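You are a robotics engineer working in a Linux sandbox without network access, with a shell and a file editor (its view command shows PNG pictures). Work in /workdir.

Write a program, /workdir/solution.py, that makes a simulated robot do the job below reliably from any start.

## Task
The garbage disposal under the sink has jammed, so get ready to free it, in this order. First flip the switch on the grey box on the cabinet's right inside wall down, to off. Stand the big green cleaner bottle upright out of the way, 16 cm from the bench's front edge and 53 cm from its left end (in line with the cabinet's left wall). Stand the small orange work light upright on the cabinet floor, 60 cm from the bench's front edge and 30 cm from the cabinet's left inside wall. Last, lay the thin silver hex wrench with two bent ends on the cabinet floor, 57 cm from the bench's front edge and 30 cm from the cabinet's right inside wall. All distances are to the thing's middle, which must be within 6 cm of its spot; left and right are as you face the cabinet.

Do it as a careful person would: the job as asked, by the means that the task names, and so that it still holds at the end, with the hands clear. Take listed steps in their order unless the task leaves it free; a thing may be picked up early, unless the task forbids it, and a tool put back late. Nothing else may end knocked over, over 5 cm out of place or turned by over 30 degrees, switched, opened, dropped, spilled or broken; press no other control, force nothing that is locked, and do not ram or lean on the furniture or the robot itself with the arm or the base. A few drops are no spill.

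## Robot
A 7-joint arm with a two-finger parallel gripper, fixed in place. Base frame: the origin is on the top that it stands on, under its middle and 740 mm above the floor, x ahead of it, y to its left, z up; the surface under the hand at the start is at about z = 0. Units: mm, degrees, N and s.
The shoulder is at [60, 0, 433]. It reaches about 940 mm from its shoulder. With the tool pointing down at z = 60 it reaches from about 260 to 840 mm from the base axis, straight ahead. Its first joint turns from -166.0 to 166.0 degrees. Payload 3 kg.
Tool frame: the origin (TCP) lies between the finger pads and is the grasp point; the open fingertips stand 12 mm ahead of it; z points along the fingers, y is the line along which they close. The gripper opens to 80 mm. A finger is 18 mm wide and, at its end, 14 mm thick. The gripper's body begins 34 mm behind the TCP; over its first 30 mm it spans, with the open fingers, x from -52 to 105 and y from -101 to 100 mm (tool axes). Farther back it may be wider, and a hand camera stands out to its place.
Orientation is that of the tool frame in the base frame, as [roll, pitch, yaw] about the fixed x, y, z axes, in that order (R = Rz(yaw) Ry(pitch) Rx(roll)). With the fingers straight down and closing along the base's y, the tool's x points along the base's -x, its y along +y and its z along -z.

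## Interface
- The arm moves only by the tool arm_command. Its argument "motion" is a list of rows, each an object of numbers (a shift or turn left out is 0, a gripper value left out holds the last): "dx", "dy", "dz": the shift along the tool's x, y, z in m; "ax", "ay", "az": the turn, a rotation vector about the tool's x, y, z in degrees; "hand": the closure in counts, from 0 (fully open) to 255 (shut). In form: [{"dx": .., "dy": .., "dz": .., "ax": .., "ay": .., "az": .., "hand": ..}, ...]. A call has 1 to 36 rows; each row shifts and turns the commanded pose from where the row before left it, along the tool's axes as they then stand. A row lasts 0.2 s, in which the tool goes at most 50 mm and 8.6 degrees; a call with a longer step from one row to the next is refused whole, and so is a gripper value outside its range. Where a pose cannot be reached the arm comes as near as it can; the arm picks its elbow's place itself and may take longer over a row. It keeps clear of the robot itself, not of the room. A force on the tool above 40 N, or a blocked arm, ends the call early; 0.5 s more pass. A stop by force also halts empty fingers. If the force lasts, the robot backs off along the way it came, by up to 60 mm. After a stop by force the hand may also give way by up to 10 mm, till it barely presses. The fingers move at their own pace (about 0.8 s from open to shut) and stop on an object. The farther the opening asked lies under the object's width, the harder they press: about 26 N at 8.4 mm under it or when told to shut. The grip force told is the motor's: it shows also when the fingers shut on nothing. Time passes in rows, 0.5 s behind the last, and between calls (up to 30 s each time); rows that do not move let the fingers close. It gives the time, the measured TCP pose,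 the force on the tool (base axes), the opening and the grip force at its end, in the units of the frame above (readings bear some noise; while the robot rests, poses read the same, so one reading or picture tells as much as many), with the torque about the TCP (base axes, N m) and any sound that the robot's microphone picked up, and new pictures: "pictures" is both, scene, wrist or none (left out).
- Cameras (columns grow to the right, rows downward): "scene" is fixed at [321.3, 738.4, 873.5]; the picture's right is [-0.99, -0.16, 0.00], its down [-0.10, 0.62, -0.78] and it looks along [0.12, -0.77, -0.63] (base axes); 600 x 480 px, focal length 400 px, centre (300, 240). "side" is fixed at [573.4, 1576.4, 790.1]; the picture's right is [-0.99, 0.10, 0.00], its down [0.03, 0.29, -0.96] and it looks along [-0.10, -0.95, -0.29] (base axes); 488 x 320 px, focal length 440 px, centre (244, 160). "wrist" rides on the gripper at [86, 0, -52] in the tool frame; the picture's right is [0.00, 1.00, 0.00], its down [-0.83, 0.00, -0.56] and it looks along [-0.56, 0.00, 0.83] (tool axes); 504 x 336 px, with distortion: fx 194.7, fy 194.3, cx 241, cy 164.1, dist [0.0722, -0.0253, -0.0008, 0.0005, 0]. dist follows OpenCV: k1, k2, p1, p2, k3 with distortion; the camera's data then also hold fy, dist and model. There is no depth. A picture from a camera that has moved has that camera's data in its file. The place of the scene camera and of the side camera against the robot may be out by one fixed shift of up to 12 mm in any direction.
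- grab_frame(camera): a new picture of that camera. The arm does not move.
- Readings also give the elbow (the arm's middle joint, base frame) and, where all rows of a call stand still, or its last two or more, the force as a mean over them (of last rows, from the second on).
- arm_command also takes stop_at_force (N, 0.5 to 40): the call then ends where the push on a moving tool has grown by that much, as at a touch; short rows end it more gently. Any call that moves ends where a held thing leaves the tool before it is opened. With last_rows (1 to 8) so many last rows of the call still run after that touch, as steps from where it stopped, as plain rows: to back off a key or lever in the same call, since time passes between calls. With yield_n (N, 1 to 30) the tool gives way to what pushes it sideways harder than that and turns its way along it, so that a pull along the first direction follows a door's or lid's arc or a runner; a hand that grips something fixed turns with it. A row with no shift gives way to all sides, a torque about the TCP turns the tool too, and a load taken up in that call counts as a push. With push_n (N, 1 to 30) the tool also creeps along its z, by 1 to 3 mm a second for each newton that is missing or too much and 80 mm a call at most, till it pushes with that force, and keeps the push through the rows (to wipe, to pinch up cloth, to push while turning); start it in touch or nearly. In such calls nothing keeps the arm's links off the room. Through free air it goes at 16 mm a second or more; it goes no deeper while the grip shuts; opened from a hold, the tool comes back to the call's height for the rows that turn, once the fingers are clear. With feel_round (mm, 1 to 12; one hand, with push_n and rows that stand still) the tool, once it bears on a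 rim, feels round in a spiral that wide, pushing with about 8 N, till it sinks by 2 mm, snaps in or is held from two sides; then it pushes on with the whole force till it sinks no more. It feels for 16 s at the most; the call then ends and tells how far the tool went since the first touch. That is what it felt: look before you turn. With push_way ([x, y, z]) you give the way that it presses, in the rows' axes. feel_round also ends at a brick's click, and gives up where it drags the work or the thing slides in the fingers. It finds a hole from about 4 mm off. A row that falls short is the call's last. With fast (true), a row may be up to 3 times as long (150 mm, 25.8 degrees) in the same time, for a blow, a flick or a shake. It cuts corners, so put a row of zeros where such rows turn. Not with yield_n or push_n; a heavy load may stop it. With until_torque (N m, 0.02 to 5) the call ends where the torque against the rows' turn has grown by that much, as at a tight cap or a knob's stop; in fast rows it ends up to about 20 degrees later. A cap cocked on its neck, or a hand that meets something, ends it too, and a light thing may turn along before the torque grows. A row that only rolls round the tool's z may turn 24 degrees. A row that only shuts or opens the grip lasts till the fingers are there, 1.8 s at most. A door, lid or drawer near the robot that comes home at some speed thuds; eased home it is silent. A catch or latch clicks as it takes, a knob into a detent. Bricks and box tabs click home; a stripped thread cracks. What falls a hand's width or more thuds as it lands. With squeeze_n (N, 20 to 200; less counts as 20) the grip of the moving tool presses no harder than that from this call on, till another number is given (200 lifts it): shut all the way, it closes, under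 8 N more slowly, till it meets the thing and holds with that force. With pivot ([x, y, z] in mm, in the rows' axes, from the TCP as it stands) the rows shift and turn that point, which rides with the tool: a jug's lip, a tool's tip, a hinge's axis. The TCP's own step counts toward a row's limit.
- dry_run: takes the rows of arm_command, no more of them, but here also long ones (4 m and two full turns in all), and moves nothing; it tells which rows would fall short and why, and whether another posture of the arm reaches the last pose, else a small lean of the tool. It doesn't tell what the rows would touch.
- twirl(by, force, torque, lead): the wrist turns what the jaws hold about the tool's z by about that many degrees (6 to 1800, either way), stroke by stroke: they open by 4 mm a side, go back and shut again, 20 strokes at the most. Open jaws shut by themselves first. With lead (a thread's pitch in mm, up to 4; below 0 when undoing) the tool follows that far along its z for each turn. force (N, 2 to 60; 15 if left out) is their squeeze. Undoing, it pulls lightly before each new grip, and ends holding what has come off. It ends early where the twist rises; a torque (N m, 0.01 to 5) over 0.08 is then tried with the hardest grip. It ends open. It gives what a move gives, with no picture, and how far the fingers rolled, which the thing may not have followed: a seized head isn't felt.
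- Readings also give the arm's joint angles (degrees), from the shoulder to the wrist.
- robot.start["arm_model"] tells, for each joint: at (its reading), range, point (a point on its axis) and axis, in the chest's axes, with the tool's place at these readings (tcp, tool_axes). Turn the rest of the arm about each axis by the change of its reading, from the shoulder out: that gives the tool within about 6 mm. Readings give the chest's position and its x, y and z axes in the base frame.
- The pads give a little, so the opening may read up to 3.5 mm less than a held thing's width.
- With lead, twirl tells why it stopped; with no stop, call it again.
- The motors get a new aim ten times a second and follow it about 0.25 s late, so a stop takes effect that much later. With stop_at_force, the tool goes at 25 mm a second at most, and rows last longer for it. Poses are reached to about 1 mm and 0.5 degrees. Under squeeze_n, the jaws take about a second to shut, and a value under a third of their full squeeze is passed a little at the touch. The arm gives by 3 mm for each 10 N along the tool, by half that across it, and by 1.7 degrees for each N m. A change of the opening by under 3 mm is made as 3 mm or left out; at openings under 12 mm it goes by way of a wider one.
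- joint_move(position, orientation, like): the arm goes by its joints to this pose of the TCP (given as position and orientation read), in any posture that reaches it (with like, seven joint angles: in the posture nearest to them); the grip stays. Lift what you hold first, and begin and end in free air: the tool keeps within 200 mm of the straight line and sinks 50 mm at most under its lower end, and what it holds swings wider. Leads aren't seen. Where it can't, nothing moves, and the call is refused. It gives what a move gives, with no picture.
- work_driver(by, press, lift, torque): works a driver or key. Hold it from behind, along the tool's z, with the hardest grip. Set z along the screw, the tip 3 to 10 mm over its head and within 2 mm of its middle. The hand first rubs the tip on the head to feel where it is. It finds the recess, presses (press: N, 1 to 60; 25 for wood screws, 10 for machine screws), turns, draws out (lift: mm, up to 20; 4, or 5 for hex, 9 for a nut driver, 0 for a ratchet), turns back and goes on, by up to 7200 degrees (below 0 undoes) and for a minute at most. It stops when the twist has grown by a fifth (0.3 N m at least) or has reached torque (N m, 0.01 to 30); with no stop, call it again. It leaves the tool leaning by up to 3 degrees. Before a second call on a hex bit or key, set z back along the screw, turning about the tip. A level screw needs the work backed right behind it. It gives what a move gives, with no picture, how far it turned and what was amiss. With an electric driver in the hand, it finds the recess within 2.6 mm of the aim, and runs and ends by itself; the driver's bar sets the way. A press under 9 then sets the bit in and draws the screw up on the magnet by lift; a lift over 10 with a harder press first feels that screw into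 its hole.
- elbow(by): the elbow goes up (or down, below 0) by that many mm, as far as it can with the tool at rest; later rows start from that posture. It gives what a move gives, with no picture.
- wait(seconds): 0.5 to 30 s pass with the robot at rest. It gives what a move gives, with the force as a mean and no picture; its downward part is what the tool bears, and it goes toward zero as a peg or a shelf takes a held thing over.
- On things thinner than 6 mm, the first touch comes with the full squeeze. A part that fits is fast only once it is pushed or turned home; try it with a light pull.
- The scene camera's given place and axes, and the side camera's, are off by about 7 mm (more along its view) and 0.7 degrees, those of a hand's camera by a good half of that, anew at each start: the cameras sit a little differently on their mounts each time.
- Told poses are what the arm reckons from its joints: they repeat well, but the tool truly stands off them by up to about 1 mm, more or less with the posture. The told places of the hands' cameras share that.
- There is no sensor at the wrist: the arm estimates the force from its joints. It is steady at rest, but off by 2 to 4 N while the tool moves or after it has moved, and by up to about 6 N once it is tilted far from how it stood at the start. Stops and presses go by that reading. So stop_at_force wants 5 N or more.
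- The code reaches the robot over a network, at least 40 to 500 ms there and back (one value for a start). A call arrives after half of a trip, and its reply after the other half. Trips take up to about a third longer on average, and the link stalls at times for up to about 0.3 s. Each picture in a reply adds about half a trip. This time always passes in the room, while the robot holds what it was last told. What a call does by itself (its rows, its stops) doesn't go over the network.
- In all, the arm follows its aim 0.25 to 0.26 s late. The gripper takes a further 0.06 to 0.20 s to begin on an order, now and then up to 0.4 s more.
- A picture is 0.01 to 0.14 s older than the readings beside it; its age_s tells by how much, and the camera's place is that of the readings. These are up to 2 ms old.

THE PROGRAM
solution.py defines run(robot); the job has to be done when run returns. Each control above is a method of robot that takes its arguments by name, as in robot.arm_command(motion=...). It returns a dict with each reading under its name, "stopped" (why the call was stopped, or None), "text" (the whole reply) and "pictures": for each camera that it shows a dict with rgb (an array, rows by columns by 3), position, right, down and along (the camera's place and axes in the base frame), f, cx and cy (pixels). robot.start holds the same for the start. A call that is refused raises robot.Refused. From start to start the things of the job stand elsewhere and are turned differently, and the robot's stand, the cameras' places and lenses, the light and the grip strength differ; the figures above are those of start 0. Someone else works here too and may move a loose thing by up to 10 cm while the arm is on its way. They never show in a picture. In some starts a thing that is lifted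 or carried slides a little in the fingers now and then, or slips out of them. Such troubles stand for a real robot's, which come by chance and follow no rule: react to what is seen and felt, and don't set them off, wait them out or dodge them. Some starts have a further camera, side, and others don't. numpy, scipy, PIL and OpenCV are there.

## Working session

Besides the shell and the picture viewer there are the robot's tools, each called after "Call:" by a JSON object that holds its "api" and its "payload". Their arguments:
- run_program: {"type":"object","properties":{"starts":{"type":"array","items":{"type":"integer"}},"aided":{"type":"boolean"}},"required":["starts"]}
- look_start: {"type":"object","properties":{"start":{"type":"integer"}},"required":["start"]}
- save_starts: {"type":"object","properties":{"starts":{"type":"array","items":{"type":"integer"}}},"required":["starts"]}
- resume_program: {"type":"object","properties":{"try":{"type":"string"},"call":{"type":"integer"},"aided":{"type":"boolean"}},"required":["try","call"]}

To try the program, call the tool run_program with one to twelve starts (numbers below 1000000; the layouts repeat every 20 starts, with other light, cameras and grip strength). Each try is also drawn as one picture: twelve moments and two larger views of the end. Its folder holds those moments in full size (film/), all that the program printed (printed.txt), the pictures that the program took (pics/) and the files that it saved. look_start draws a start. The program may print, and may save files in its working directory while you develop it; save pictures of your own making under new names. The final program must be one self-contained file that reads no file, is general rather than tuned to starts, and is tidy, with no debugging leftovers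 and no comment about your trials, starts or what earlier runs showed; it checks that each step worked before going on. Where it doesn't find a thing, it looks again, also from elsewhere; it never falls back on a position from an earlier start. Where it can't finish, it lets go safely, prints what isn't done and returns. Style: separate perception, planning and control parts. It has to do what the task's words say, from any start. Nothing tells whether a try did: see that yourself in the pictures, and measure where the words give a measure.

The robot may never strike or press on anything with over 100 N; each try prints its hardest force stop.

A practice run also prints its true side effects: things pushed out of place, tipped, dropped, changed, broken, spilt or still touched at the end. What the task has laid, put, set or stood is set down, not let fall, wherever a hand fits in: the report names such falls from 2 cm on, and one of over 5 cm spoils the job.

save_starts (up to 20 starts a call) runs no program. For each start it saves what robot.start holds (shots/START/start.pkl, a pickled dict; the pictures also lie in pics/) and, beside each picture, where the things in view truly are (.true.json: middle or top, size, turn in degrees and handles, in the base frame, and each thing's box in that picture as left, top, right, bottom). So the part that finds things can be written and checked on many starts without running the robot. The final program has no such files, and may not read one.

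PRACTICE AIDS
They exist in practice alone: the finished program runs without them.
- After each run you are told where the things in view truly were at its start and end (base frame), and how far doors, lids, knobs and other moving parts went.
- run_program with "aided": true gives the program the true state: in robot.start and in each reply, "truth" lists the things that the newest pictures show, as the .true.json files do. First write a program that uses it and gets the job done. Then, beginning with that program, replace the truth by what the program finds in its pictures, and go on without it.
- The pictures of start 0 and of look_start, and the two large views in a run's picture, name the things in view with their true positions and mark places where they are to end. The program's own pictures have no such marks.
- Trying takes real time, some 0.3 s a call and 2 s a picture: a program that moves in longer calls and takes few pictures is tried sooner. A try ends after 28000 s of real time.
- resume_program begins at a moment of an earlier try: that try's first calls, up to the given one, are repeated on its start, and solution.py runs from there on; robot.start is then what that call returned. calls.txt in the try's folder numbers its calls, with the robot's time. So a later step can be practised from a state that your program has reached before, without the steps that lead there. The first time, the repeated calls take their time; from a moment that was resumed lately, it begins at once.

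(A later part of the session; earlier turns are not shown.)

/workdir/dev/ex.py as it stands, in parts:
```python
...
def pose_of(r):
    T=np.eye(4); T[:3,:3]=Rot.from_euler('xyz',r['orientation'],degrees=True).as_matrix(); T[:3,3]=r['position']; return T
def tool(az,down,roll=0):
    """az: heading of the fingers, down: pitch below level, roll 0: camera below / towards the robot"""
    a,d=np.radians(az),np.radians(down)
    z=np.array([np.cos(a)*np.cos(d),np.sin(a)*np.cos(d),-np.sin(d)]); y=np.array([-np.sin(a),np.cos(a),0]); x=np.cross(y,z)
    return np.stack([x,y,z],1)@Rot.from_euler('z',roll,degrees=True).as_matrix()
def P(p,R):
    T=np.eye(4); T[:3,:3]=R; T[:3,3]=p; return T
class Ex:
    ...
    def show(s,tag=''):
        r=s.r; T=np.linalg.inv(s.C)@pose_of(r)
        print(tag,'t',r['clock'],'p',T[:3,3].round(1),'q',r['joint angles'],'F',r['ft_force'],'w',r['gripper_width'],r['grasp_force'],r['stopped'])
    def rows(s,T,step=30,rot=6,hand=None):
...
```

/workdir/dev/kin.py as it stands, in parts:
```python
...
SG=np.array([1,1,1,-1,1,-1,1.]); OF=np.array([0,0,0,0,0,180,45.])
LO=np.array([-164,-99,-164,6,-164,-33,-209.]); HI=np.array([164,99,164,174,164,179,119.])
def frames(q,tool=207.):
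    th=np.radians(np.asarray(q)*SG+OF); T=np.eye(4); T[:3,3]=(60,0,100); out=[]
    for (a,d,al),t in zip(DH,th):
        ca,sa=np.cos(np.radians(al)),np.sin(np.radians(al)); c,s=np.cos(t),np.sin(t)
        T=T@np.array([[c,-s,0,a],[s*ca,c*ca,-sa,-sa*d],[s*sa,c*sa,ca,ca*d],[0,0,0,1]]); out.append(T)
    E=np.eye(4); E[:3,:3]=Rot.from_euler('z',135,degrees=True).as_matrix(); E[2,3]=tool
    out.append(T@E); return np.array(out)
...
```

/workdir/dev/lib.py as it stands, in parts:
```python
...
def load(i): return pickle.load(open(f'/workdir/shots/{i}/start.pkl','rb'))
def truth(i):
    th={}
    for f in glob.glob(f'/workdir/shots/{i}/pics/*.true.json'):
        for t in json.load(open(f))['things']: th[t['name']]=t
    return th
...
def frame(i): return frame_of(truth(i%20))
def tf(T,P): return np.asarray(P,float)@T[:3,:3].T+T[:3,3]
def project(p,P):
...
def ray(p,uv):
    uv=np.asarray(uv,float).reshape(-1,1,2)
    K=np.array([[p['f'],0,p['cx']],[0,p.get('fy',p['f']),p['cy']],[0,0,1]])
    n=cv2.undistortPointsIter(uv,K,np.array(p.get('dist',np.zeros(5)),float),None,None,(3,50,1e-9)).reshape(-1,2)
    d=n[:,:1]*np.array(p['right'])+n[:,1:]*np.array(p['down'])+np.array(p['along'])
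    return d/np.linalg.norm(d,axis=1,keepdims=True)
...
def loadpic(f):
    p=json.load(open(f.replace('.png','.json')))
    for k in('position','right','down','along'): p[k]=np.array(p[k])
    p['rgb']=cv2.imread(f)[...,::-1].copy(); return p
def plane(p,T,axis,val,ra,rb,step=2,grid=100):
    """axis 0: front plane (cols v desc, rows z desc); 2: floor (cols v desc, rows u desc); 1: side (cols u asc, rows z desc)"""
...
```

View /workdir/viz/a.png

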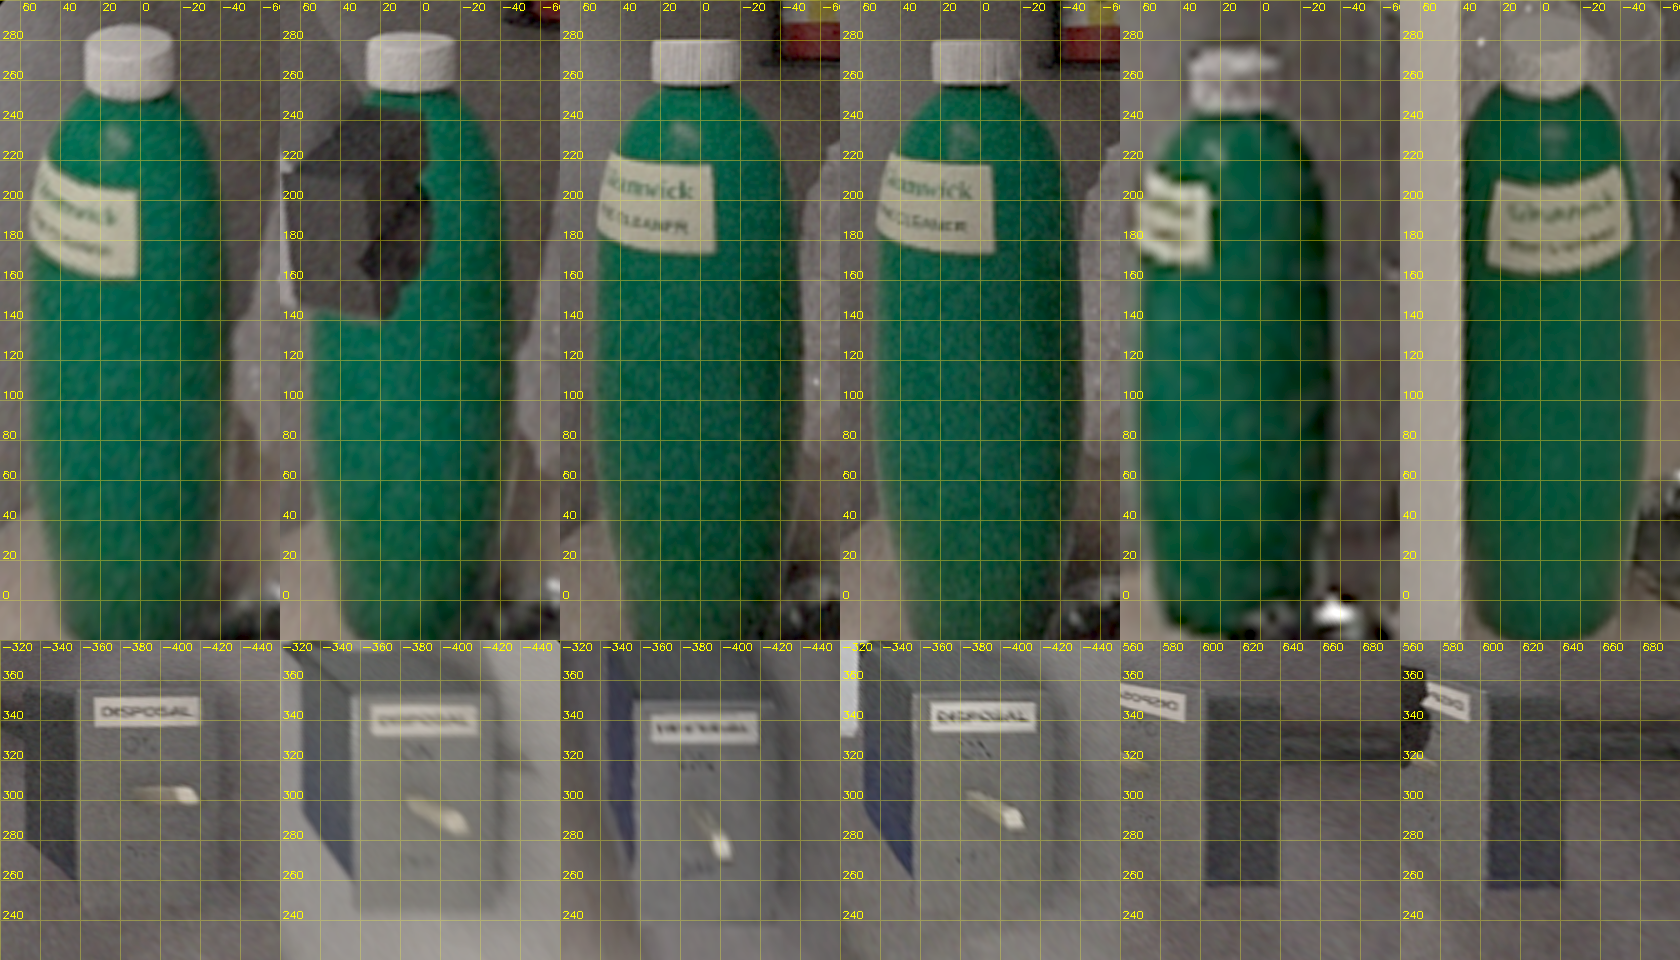

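```bash
cd /workdir/dev; cat >> kin.py <<'E'
def jac(F):
    ax=F[:7,:3,2]*SG[:,None]; p=F[-1,:3,3]
    return np.vstack([np.cross(ax,p-F[:7,:3,3]).T/300,ax.T])
def err(F,T):
    return np.r_[(T[:3,3]-F[-1,:3,3])/300,Rot.from_matrix(T[:3,:3]@F[-1,:3,:3].T).as_rotvec()]
def ik(T,q0,ref=None,gain=0.,it=60,lam=1e-4):
    q=np.array(q0,float)
    for k in range(it):
        F=frames(q); e=err(F,T); J=jac(F)
        if np.abs(e).max()<1e-4 and (gain==0 or k>it-20): return q
        Ji=J.T@np.linalg.inv(J@J.T+lam*np.eye(6)); d=Ji@e
        if gain and k<it-20: d+=gain*(np.eye(7)-Ji@J)@np.radians(ref-q)
        d*=min(1,0.3/max(np.abs(d).max(),1e-9))
        q=np.clip(q+np.degrees(d),LO,HI)
    return q if np.abs(err(frames(q),T)).max()<2e-3 else None
E
cat >> ex.py <<'E'
    def jm(s,q,tag='jm'):
        T=frames(q)[-1]
        try:
            s.r=s.robot.joint_move(position=[float(x) for x in T[:3,3]],orientation=[float(x) for x in Rot.from_matrix(T[:3,:3]).as_euler('xyz',degrees=True)],like=[float(x) for x in q])
        except s.robot.Refused as x:
            print('refused',x)
        s.show(tag+' '+str(np.round(q,1).tolist())); return s.r
    def pred(s,p,R,n=20):
        A=pose_of(s.r); B=s.C@P(p,R); q=np.array(s.r['joint angles'])
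        rv=Rot.from_matrix(A[:3,:3].T@B[:3,:3]).as_rotvec()
        for k in range(1,n+1):
            q=ik(P(A[:3,3]+(B[:3,3]-A[:3,3])*k/n,A[:3,:3]@Rot.from_rotvec(rv*k/n).as_matrix()),q)
            if q is None: return None
        return q.round(1)
E
cat > /workdir/solution.py <<'E'
import sys; sys.path.insert(0,'/workdir/dev')
from ex import *
def run(robot):
    e=Ex(robot); e.show()
    def go(p,R,pics=None):
        print('  pred',e.pred(p,R)); e.go(p,R,pics)
    go((380,0,560),tool(0,90))
    go((380,0,760),tool(0,90),'wrist')
    go((400,150,850),tool(0,80),'wrist')
    go((350,200,700),tool(0,80),'wrist')
    go((300,250,500),tool(70,90))
    d=robot.dry_run(motion=e.rows(P((300,300,300),tool(70,90)))); print(d)
    go((300,300,300),tool(70,90))
    q=np.array(e.r['joint angles'])
    for dq in ([5,0,0,0,0,0,0],[5,0,20,0,0,0,0],[5,0,20,0,-40,0,0],[6,0,20,0,-40,0,0],[-20,0,50,0,-60,-20,0]):
        print(e.jm(q+np.array(dq))['text'][:200].replace('\n',' | '))
    T=np.linalg.inv(e.C)@pose_of(e.r)
    go(T[:3,3]+[0,0,1],T[:3,:3])
    go(T[:3,3]+[0,0,50],T[:3,:3])
    go(T[:3,3]+[0,50,50],T[:3,:3])
    go(T[:3,3],T[:3,:3])
    go((300,300,300),tool(70,90))
    go((200,440,350),tool(85,60))
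    go((300,440,350),tool(75,60))
    go((300,440,350),tool(75,40))
    go((200,440,350),tool(85,30),'both')
E
```

```text
(no output)
```

Call:
{"api": "run_program", "payload": {"starts": [15], "aided": true}}

```text
start 15: the program ran to its end; ended at 35 s after 21 calls; force stops 0; side effects: none; picture: runs/004_start15/film.png
truly, at the start (base frame, mm): disposal switch middle [467.0, -289.0, 306.0], turned to 25.0 degrees (shut -25.0, open 25.0); green cleaner bottle middle [602.0, 455.0, 138.0], turned 142.0 degrees; work light middle [344.0, 431.0, 41.0], turned 25.0 degrees; sink cabinet floor top [480.0, 0.0, 0.0], turned -90.0 degrees; offset hex wrench middle [277.0, 178.0, 3.0], turned -121.0 degrees
truly, at the end (base frame, mm): green cleaner bottle middle [602.0, 455.0, 138.0], turned 142.0 degrees; work light middle [344.0, 431.0, 41.0], turned 25.0 degrees; sink cabinet floor top [480.0, 0.0, 0.0], turned -90.0 degrees; offset hex wrench middle [277.0, 178.0, 3.0], turned -121.0 degrees; left cabinet door middle [357.0, 778.0, 307.0], turned to 177.0 degrees (shut 0.0, open 178.0); spray bottle trigger middle [199.0, 865.0, 225.0], turned to -0.0 degrees (shut 0.0, open 20.0); sponge middle [200.0, 405.0, 16.0]; dish soap middle [240.0, 780.0, 113.0], turned -5.0 degrees; dish cloth middle [264.0, 598.0, 1.0], its own corners [[137.0, 728.0, 1.0], [133.0, 481.0, 1.0], [383.0, 474.0, 1.0], [387.0, 721.0, 2.0]], 100% lying open; spray bottle middle [235.0, 865.0, 135.0], turned 0.0 degrees
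truly, parts that move: disposal switch turns from -25 (shut) to 25 (open) degrees: 25 at the start, 25 to 25 on the way, 25 at the end; work light button slides from 0 (shut) to 3 (open) mm: -0 at the start, -0 to -0 on the way, -0 at the end; left cabinet door turns from 0 (shut) to 178 (open) degrees: 177 at the start, 177 to 177 on the way, 177 at the end; spray bottle trigger turns from 0 (shut) to 20 (open) degrees: -0 at the start, -0 to -0 on the way, -0 at the end
01, -0.17, -0.06] | gripper_width: 80.0 | grasp_force: 0.1 | joint angles: [39.6, -12
jm [39.6, -12.7, 61.1, 151.3, -27.1, 39.3, -6.4] t 17.3 p [164.4 316.4 287.4] q [40.2, -12.6, 60.4, 151.5, -27.4, 38.9, -6.2] F [-0.2, -1.1, 1.3] w 80.0 0.0 None
clock: 17.3 | position: [44.4, 416.4, 287.4] | orientation: [-155.5, -13.4, -54.8] | ft_force: [-0.2, -1.1, 1.3] | ft_torque: [0.07, -0.15, 0.22] | gripper_width: 80.0 | grasp_force: 0.0 | joint angles: [40.2, -12.
jm [13.6, -12.7, 91.1, 151.3, -47.1, 19.3, -6.4] t 19.0 p [ 91.4 347.5 259.4] q [13.3, -13.1, 91.5, 151.3, -45.7, 19.1, -7.4] F [-0.4, -1.3, 1.9] w 80.0 0.1 None
clock: 19.0 | position: [-28.6, 447.5, 259.4] | orientation: [-151.5, -11.0, -26.5] | ft_force: [-0.4, -1.3, 1.9] | ft_torque: [0.11, -0.22, 0.1] | gripper_width: 80.0 | grasp_force: 0.1 | joint angles: [13.3, -13.
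  pred [ 14.1 -12.9  90.7 151.3 -45.8  19.3  -7.5]
go [ 91.4 347.5 260.4] t 19.8 p [ 91.  347.4 260.5] q [14.0, -12.8, 90.8, 151.3, -45.7, 19.3, -7.5] F [-1.0, -0.9, 1.4] w 80.0 0.0 None
  pred [ 43.8 -16.3  62.6 152.5 -31.9  24.1 -21. ]
go [ 91.4 347.5 309.4] t 20.9 p [ 91.8 347.2 309.7] q [44.8, -15.9, 61.5, 152.6, -33.0, 24.1, -20.3] F [-0.1, -1.4, 1.1] w 80.0 0.0 None
  pred [ 28.7   1.   75.1 141.4 -53.8  34.   -8.1]
go [ 91.4 397.5 309.4] t 21.9 p [ 91.1 397.7 309.7] q [26.5, 1.5, 77.4, 141.2, -54.7, 34.6, -7.5] F [-2.6, -1.2, 0.5] w 80.0 0.1 None
  pred [ 28.3   3.8  75.7 148.4 -67.3  32.2   6.3]
go [ 91.4 347.5 259.4] t 23.3 p [ 91.5 346.7 259.1] q [28.7, 3.7, 75.4, 148.5, -67.8, 32.3, 6.8] F [-0.2, 0.3, 1.2] w 80.0 0.0 None
  pred [ 37.3 -12.   37.2 151.4  11.6  38.8  -5.2]
go (300, 300, 300) t 27.1 p [300.7 300.  298.8] q [37.2, -11.7, 37.2, 151.3, 11.5, 38.8, -5.2] F [-0.8, 0.5, 0.8] w 80.0 0.2 None
  pred [ 39.5  -2.9  49.  146.7   1.8   5.3   2.3]
go (200, 440, 350) t 29.0 p [199.7 440.5 350.7] q [39.5, -2.9, 48.9, 146.4, 1.3, 5.9, 2.6] F [-0.7, -1.3, 2.7] w 80.0 0.0 None
  pred [ 32.1  -0.   44.4 144.2  -7.6   5.9   8.9]
go (300, 440, 350) t 30.4 p [300.2 439.6 348.9] q [32.7, 0.1, 44.1, 144.5, -5.5, 5.3, 7.0] F [-1.9, 0.1, 2.1] w 80.0 0.0 None
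  pred [  -6.8   16.9   78.4  133.4 -133.7   10.6  119. ]
go (300, 440, 350) t 33.0 p [299.6 440.  349.7] q [-7.2, 17.0, 78.9, 133.8, -132.3, 11.3, 117.9] F [-0.2, -1.1, 3.9] w 80.0 0.1 None
  pred [  -8.    34.6   91.2  142.  -147.    29.1  119. ]
go (200, 440, 350) t 34.4 p [199.7 439.7 350.7] q [-8.3, 39.0, 91.3, 142.8, -146.3, 31.3, 114.4] F [-0.9, 0.1, 2.6] w 80.0 0.1 None
```

```bash
cd /workdir/runs/004_start15; head -24 printed.txt | cut -c1-400; cat calls.txt | head -14; ls pics
```

```text
 t 0.0 p [441.8  -4.  543.4] q [11.3, -52.2, 5.9, 145.5, 4.7, 86.5, 14.6] F [0.0, 0.0, 0.0] w 80.0 0.0 None
  pred [ 13.1 -62.8   7.3 147.3   6.6  95.3  17.1]
go (380, 0, 560) t 1.2 p [ 3.802e+02 -2.000e-01  5.595e+02] q [13.0, -62.9, 7.4, 147.4, 6.6, 95.1, 17.0] F [-0.4, -0.6, 1.0] w 80.0 0.1 None
  pred [ 11.7 -45.6   5.8 107.1   4.7 118.2  18. ]
go (380, 0, 760) t 3.3 p [ 3.807e+02 -2.000e-01  7.605e+02] q [11.4, -45.5, 5.8, 107.0, 4.8, 118.2, 17.8] F [-0.6, -0.4, 2.3] w 80.0 0.1 None
  pred [  8.5 -26.9  24.3  77.7   6.3 118.4  34.7]
go (400, 150, 850) t 5.2 p [399.5 150.3 849.5] q [8.4, -27.0, 24.4, 77.8, 6.4, 118.4, 34.9] F [-1.5, 0.0, 0.8] w 80.0 0.0 None
  pred [ 13.4 -45.1  28.4 113.6  14.1  99.1  39. ]
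go (350, 200, 700) t 7.1 p [349.7 199.9 699.6] q [13.7, -44.9, 28.3, 113.6, 14.0, 99.2, 38.9] F [-0.5, 0.1, 1.9] w 80.0 0.1 None
  pred [ 37.8 -39.   27.  140.6  17.1  75.8 -14.9]
go (300, 250, 500) t 10.2 p [300.5 250.8 500.9] q [38.3, -38.9, 26.6, 140.6, 16.8, 75.4, -14.5] F [0.7, -0.3, 2.4] w 80.0 0.1 None
{'stopped': None, 'text': 'every row is in reach', 'every row is in reach': '', 'truth': [{'name': 'disposal switch', 'centre': [467.0, -289.0, 306.0], 'handles': [[461.0, -289.0, 309.0]], 'moves': 'turns', 'axis': [0.0, 1.0, 0.0], 'pivot': [480.0, -289.0, 300.0], 'now': 25.0, 'shut_open': [-25.0, 25.0]}, {'name': 'green cleaner bottle', 'centre': [602.0, 455.0, 138.0], 'size': [104.0, 104.0, 276.
  pred [ 33.1 -12.8  41.6 151.4  13.5  39.   -6.5]
go (300, 300, 300) t 12.3 p [299.8 299.5 300.1] q [33.6, -12.7, 41.1, 151.3, 12.9, 39.3, -6.4] F [-0.8, 0.2, 2.7] w 80.0 0.0 None
jm [38.6, -12.7, 41.1, 151.3, 12.9, 39.3, -6.4] t 13.3 p [264.4 308.2 300.2] q [36.8, -13.2, 43.1, 151.4, 14.0, 39.3, -7.3] F [0.2, 1.7, 1.9] w 80.0 0.0 None
clock: 13.3 | position: [144.4, 408.2, 300.2] | orientation: [-179.8, -0.1, -104.6] | ft_force: [0.2, 1.7, 1.9] | ft_torque: [-0.13, -0.18, 0.06] | gripper_width: 80.0 | grasp_force: 0.0 | joint angles: [36.8, -13.
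jm [38.6, -12.7, 61.1, 151.3, 12.9, 39.3, -6.4] t 14.7 p [131.3 306.  276.5] q [39.8, -12.3, 59.8, 151.3, 12.1, 39.2, -5.6] F [-0.1, -0.6, 1.9] w 80.0 0.0 None
clock: 14.7 | position: [11.3, 406.0, 276.5] | orientation: [-176.8, -3.4, -85.4] | ft_force: [-0.1, -0.6, 1.9] | ft_torque: [-0.04, -0.1, 0.11] | gripper_width: 80.0 | grasp_force: 0.0 | joint angles: [39.8, -12.3
jm [38.6, -12.7, 61.1, 151.3, -27.1, 39.3, -6.4] t 16.5 p [171.9 316.6 287.4] q [39.6, -12.5, 60.0, 151.5, -27.7, 39.0, -6.1] F [-0.2, 0.1, 0.6] w 80.0 0.1 None
clock: 16.5 | position: [51.9, 416.6, 287.4] | orientation: [-155.5, -13.5, -55.7] | ft_force: [-0.2, 0.1, 0.6] | ft_torque: [-0.01, -0.17, -0.06] | gripper_width: 80.0 | grasp_force: 0.1 | joint angles: [39.6, -12
jm [39.6, -12.7, 61.1, 151.3, -27.1, 39.3, -6.4] t 17.3 p [164.4 316.4 287.4] q [40.2, -12.6, 60.4, 151.5, -27.4, 38.9, -6.2] F [-0.2, -1.1, 1.3] w 80.0 0.0 None
clock: 17.3 | position: [44.4, 416.4, 287.4] | orientation: [-155.5, -13.4, -54.8] | ft_force: [-0.2, -1.1, 1.3] | ft_torque: [0.07, -0.15, 0.22] | gripper_width: 80.0 | grasp_force: 0.0 | joint angles: [40.2, -12.
jm [13.6, -12.7, 91.1, 151.3, -47.1, 19.3, -6.4] t 19.0 p [ 91.4 347.5 259.4] q [13.3, -13.1, 91.5, 151.3, -45.7, 19.1, -7.4] F [-0.4, -1.3, 1.9] w 80.0 0.1 None
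clock: 19.0 | position: [-28.6, 447.5, 259.4] | orientation: [-151.5, -11.0, -26.5] | ft_force: [-0.4, -1.3, 1.9] | ft_torque: [0.11, -0.22, 0.1] | gripper_width: 80.0 | grasp_force: 0.1 | joint angles: [13.3, -13.
1 1.2 s arm_command
2 3.3 s arm_command
3 5.2 s arm_command
4 7.1 s arm_command
5 10.2 s arm_command
6 10.3 s dry_run
7 12.3 s arm_command
8 13.3 s joint_move
9 14.7 s joint_move
10 16.5 s joint_move
11 17.3 s joint_move
12 19.0 s joint_move
13 19.8 s arm_command
14 20.9 s arm_command
000_scene.json
000_scene.png
000_side.json
000_side.png
000_wrist.json
000_wrist.png
002_wrist.json
002_wrist.png
003_wrist.json
003_wrist.png
005_wrist.json
005_wrist.png
027_scene.json
027_scene.png
027_wrist.json
027_wrist.png
```

```bash
cd /workdir/dev; cat >> lib.py <<'E'
def gam(im,g=0.6): return (255*(im/255.)**g).astype(np.uint8)
def big(p,k,g=0.7): return gam(cv2.resize(p['rgb'][...,::-1],None,fx=k,fy=k,interpolation=cv2.INTER_CUBIC),g)
def poly(im,p,P,k,col=(0,255,0)):
    uv=(project(p,P)+0.5)*k-0.5
    for a,b in zip(uv[:-1],uv[1:]):
        if np.isfinite(a).all() and np.isfinite(b).all() and np.abs(a).max()<5000 and np.abs(b).max()<5000: cv2.line(im,tuple(a.round().astype(int)),tuple(b.round().astype(int)),col,1)
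def seg(im,p,C,a,b,k,col=(0,255,0)): poly(im,p,tf(C,np.linspace(a,b,30)),k,col)
def box(im,p,C,lo,hi,k,col=(0,255,0)):
    c=np.array([lo,hi],float)
    for ax in range(3):
        o=[a for a in range(3) if a!=ax]
        for i in(0,1):
            for j in(0,1):
                a=np.zeros(3); a[o[0]]=c[i,o[0]]; a[o[1]]=c[j,o[1]]; b=a.copy(); a[ax]=c[0,ax]; b[ax]=c[1,ax]
                seg(im,p,C,a,b,k,col)
def cyl(im,p,C,c,r,z0,z1,k,col=(0,255,255)):
    t=np.linspace(0,2*np.pi,40)
    for z in(z0,z1): poly(im,p,tf(C,np.stack([c[0]+r*np.cos(t),c[1]+r*np.sin(t),0*t+z],1)),k,col)
def tri(obs):
    """obs: list of (pic, C, uv) -> point in the cabinet frame"""
    A=np.zeros((3,3)); b=np.zeros(3); L=[]
    for p,C,uv in obs:
        Ci=np.linalg.inv(C); o=tf(Ci,p['position']); d=Ci[:3,:3]@ray(p,uv)[0]; M=np.eye(3)-np.outer(d,d); A+=M; b+=M@o; L.append((M,o))
    x=np.linalg.solve(A,b); return x.round(1),[round(float(np.linalg.norm(M@(x-o))),1) for M,o in L]
def grid(ims,n,size=None):
    h=max(i.shape[0] for i in ims); w=max(i.shape[1] for i in ims); out=[]
    for i in ims:
        o=np.zeros((h,w,3),np.uint8); o[:i.shape[0],:i.shape[1]]=i if i.ndim==3 else i[...,None]; out.append(o)
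    while len(out)%n: out.append(out[0]*0)
    return np.vstack([np.hstack(out[k:k+n]) for k in range(0,len(out),n)])
E
cat > t1.py <<'E'
from lib import *
R='/workdir/runs/004_start15/pics/'
V=[(loadpic(R+f'{k}_wrist.png'),frame(15)) for k in('002','003','005')]+[(load(18)['pictures']['side'],frame(18)),(load(13)['pictures']['side'],frame(13)),(load(5)['pictures']['side'],frame(5))]
ims=[]
for p,C in V:
    k=950/p['rgb'].shape[1]; im=big(p,k)
    box(im,p,C,(501,-450,592),(520,450,712),k)
    box(im,p,C,(495,-480,725),(1130,480,763),k,(255,0,255))
    for s in(1,-1): box(im,p,C,(520,s*419,0),(539,s*457,575),k,(0,0,255))
    seg(im,p,C,(520,-419,575),(520,419,575),k,(0,0,255))
    cyl(im,p,C,(880,195),100,180,480,k)
    ims.append(im)
cv2.imwrite('../viz/a.png',grid(ims,2))
E
python3 t1.py
```

```text
(no output)
```

View /workdir/viz/a.png

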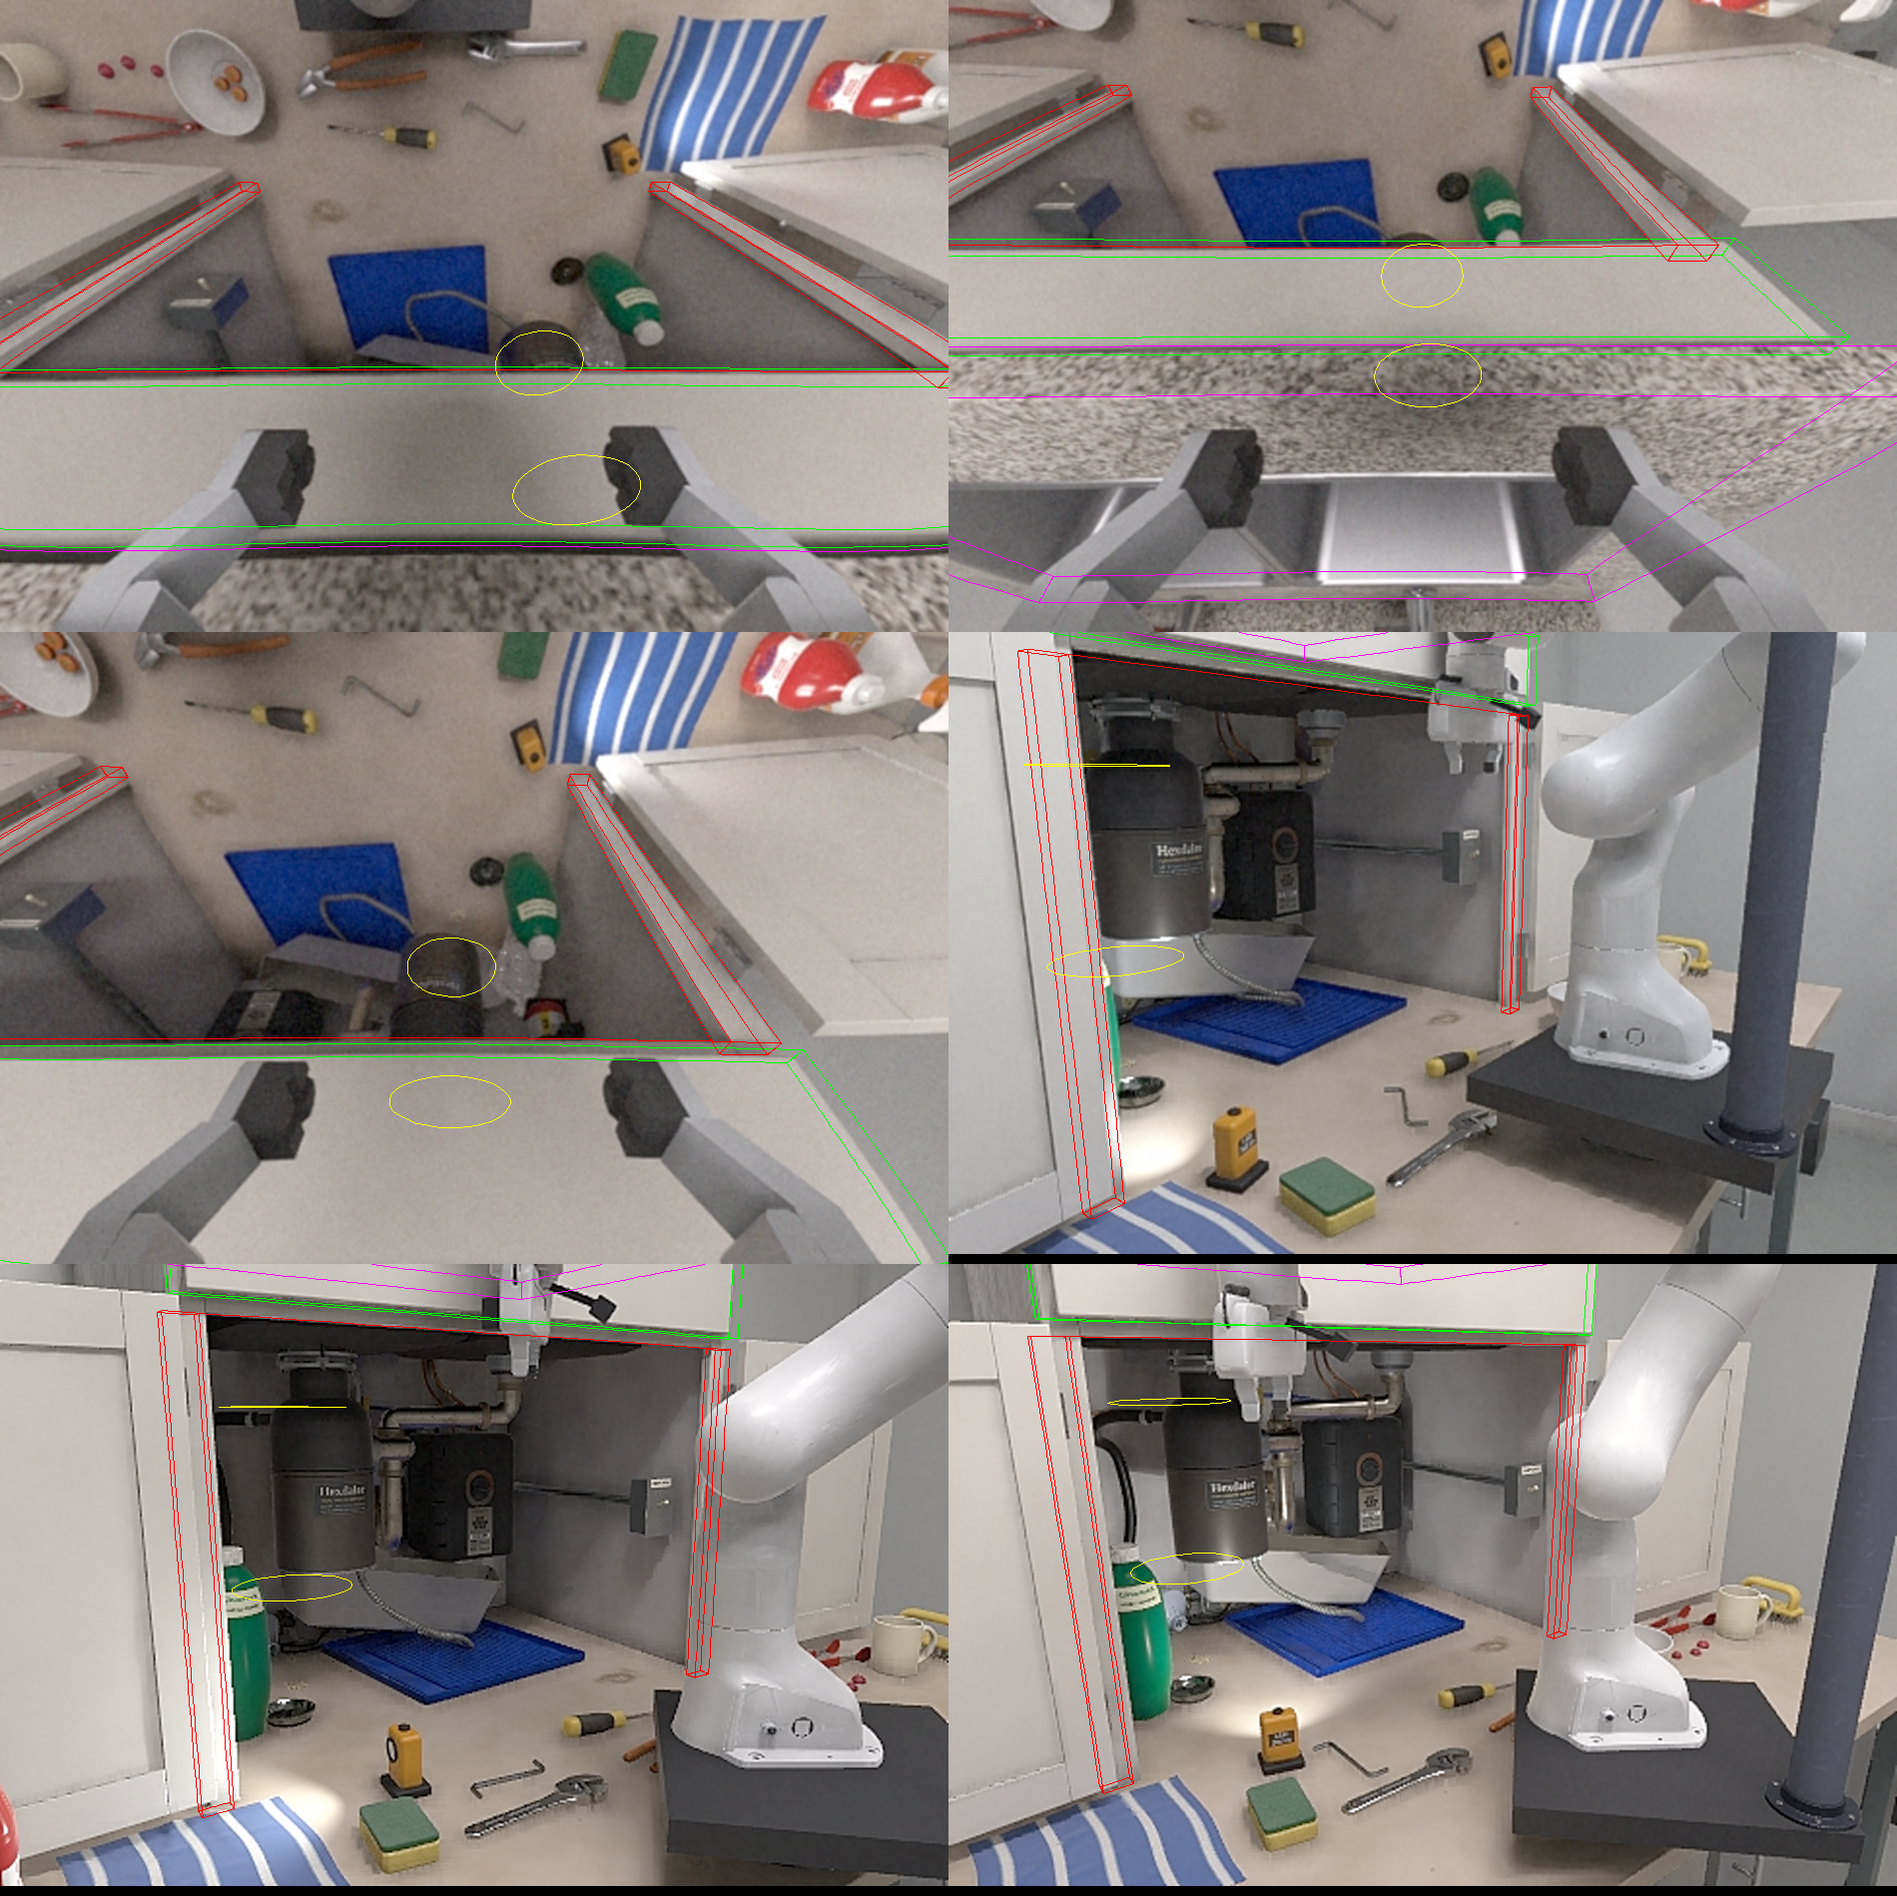

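```bash
cd /workdir/dev; cat > t1.py <<'E'
from lib import *
print(tri([(load(18)['pictures']['side'],frame(18),(105.3,153.6)),(load(13)['pictures']['side'],frame(13),(168,154)),(load(5)['pictures']['side'],frame(5),(138.7,146.9)),(loadpic('/workdir/runs/004_start15/pics/002_wrist.png'),frame(15),(288,186))]))
R='/workdir/runs/003_start15/pics/'; C=frame(15)
ims=[gam(plane(load(6)['pictures']['scene'],frame(6),2,763,(520,-520),(1100,450),step=1.6,grid=50)),gam(plane(loadpic('/workdir/runs/004_start15/pics/003_wrist.png'),C,2,763,(520,-520),(1100,450),step=1.6,grid=50))]
def objT(i,name):
    t=truth(i)[name]; a=np.radians(t['yaw']); T=np.eye(4); T[:3,:3]=[[np.cos(a),-np.sin(a),0],[np.sin(a),np.cos(a),0],[0,0,1]]; T[:2,3]=t['centre'][:2]; return T
ims.append(gam(plane(loadpic(R+'013_wrist.png'),objT(15,'offset hex wrench'),2,3,(60,-60),(80,-80),step=0.4,grid=20)))
row1=np.hstack([cv2.resize(i,(int(i.shape[1]*400/i.shape[0]),400)) for i in ims])
ims=[]
for p,i in[(loadpic(R+'012_wrist.png'),15),(loadpic(R+'013_wrist.png'),15),(loadpic(R+'011_wrist.png'),15),(load(18)['pictures']['wrist'],18),(load(13)['pictures']['side'],13)]:
    T=objT(i,'work light'); k=5; im=big(p,k)
    box(im,p,T,(-30,-25,0),(30,25,10),k); box(im,p,T,(-23,-15,10),(23,15,82),k,(255,0,0)); seg(im,p,T,(0,0,0),(45,0,0),k,(0,0,255))
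    c=(project(p,tf(T,[0,0,41]))*k).astype(int); im=cv2.copyMakeBorder(im,250,250,250,250,0); ims.append(cv2.resize(im[c[1]:c[1]+500,c[0]:c[0]+500],(380,380)))
cv2.imwrite('../viz/a.png',grid([row1,np.hstack(ims)],1))
E
python3 t1.py
```

```text
(array([787.9, 176.3, 233.3]), [7.9, 5.7, 8.1, 5.9])
```

View /workdir/viz/a.png

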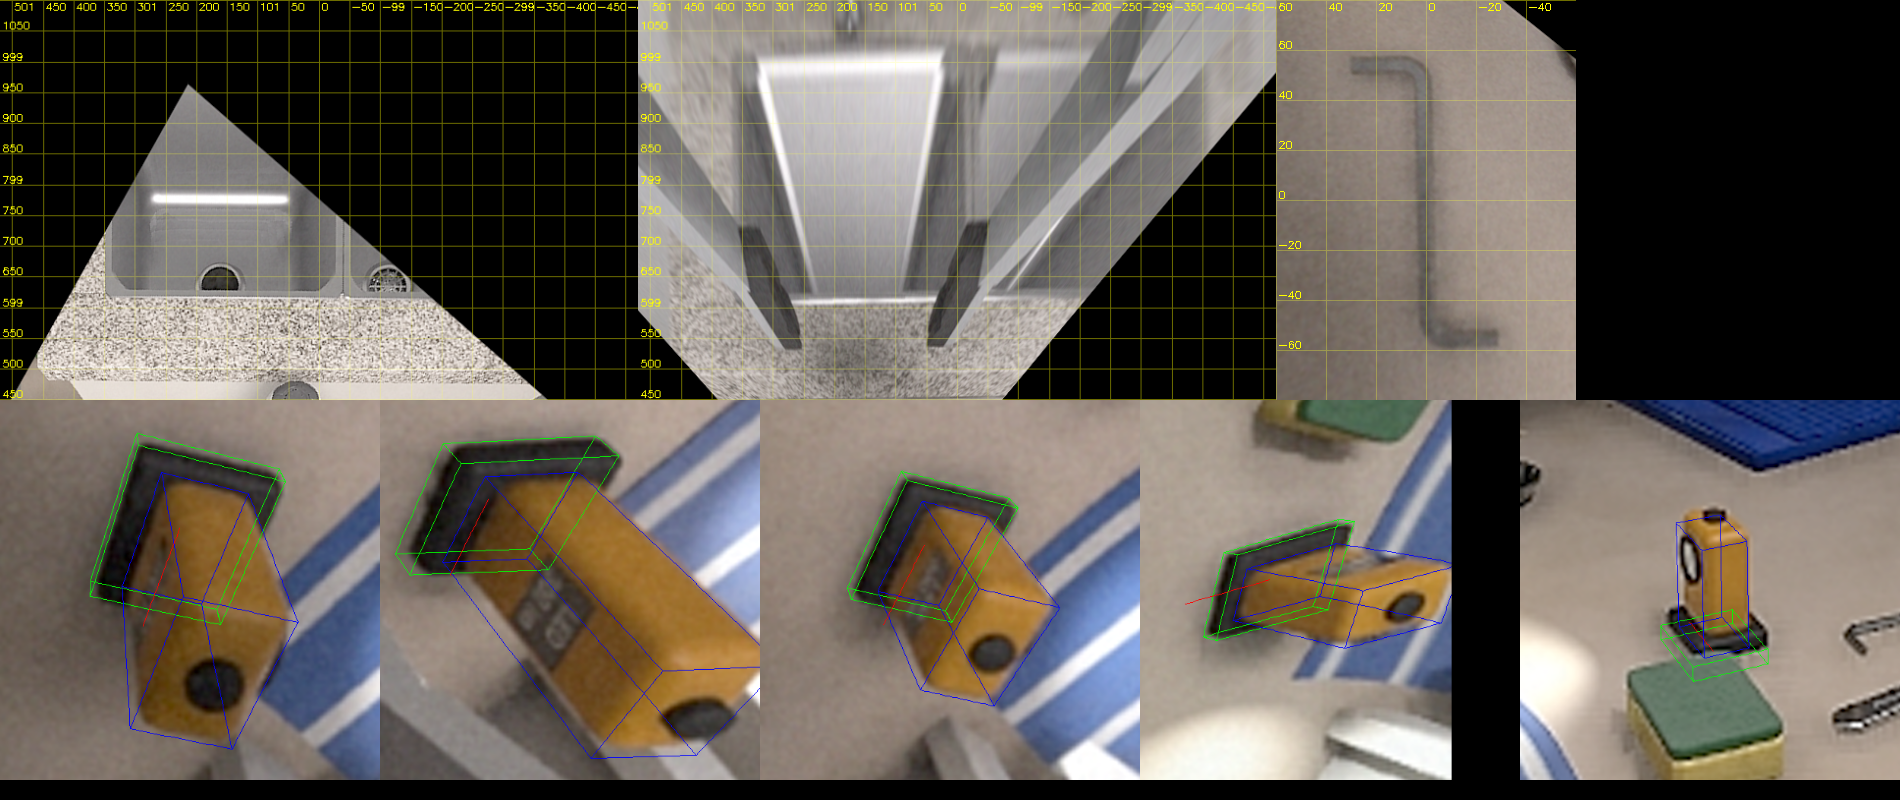

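```bash
cd /workdir/dev; cat > t1.py <<'E'
from lib import *
R='/workdir/runs/003_start15/pics/'; C=frame(15)
V=[(loadpic(R+f'{k}_wrist.png'),C) for k in('007','010')]+[(load(i)['pictures']['wrist'],frame(i)) for i in(0,5,7,16)]+[(load(i)['pictures']['side'],frame(i)) for i in(5,18)]+[(load(7)['pictures']['scene'],frame(7))]
ims=[]
for p,C in V:
    k=650/p['rgb'].shape[1]; im=big(p,k,0.5)
    cyl(im,p,C,(800,160),80,235,480,k); cyl(im,p,C,(800,160),80,380,380,k)
    box(im,p,C,(600,-424,243),(645,-354,357),k)
    for s in (1,-1): seg(im,p,C,(539,s*440,0),(1100,s*440,0),k,(0,0,255))
    ims.append(im[:450])
cv2.imwrite('../viz/a.png',grid(ims,3))
E
python3 t1.py
```

```text
(no output)
```

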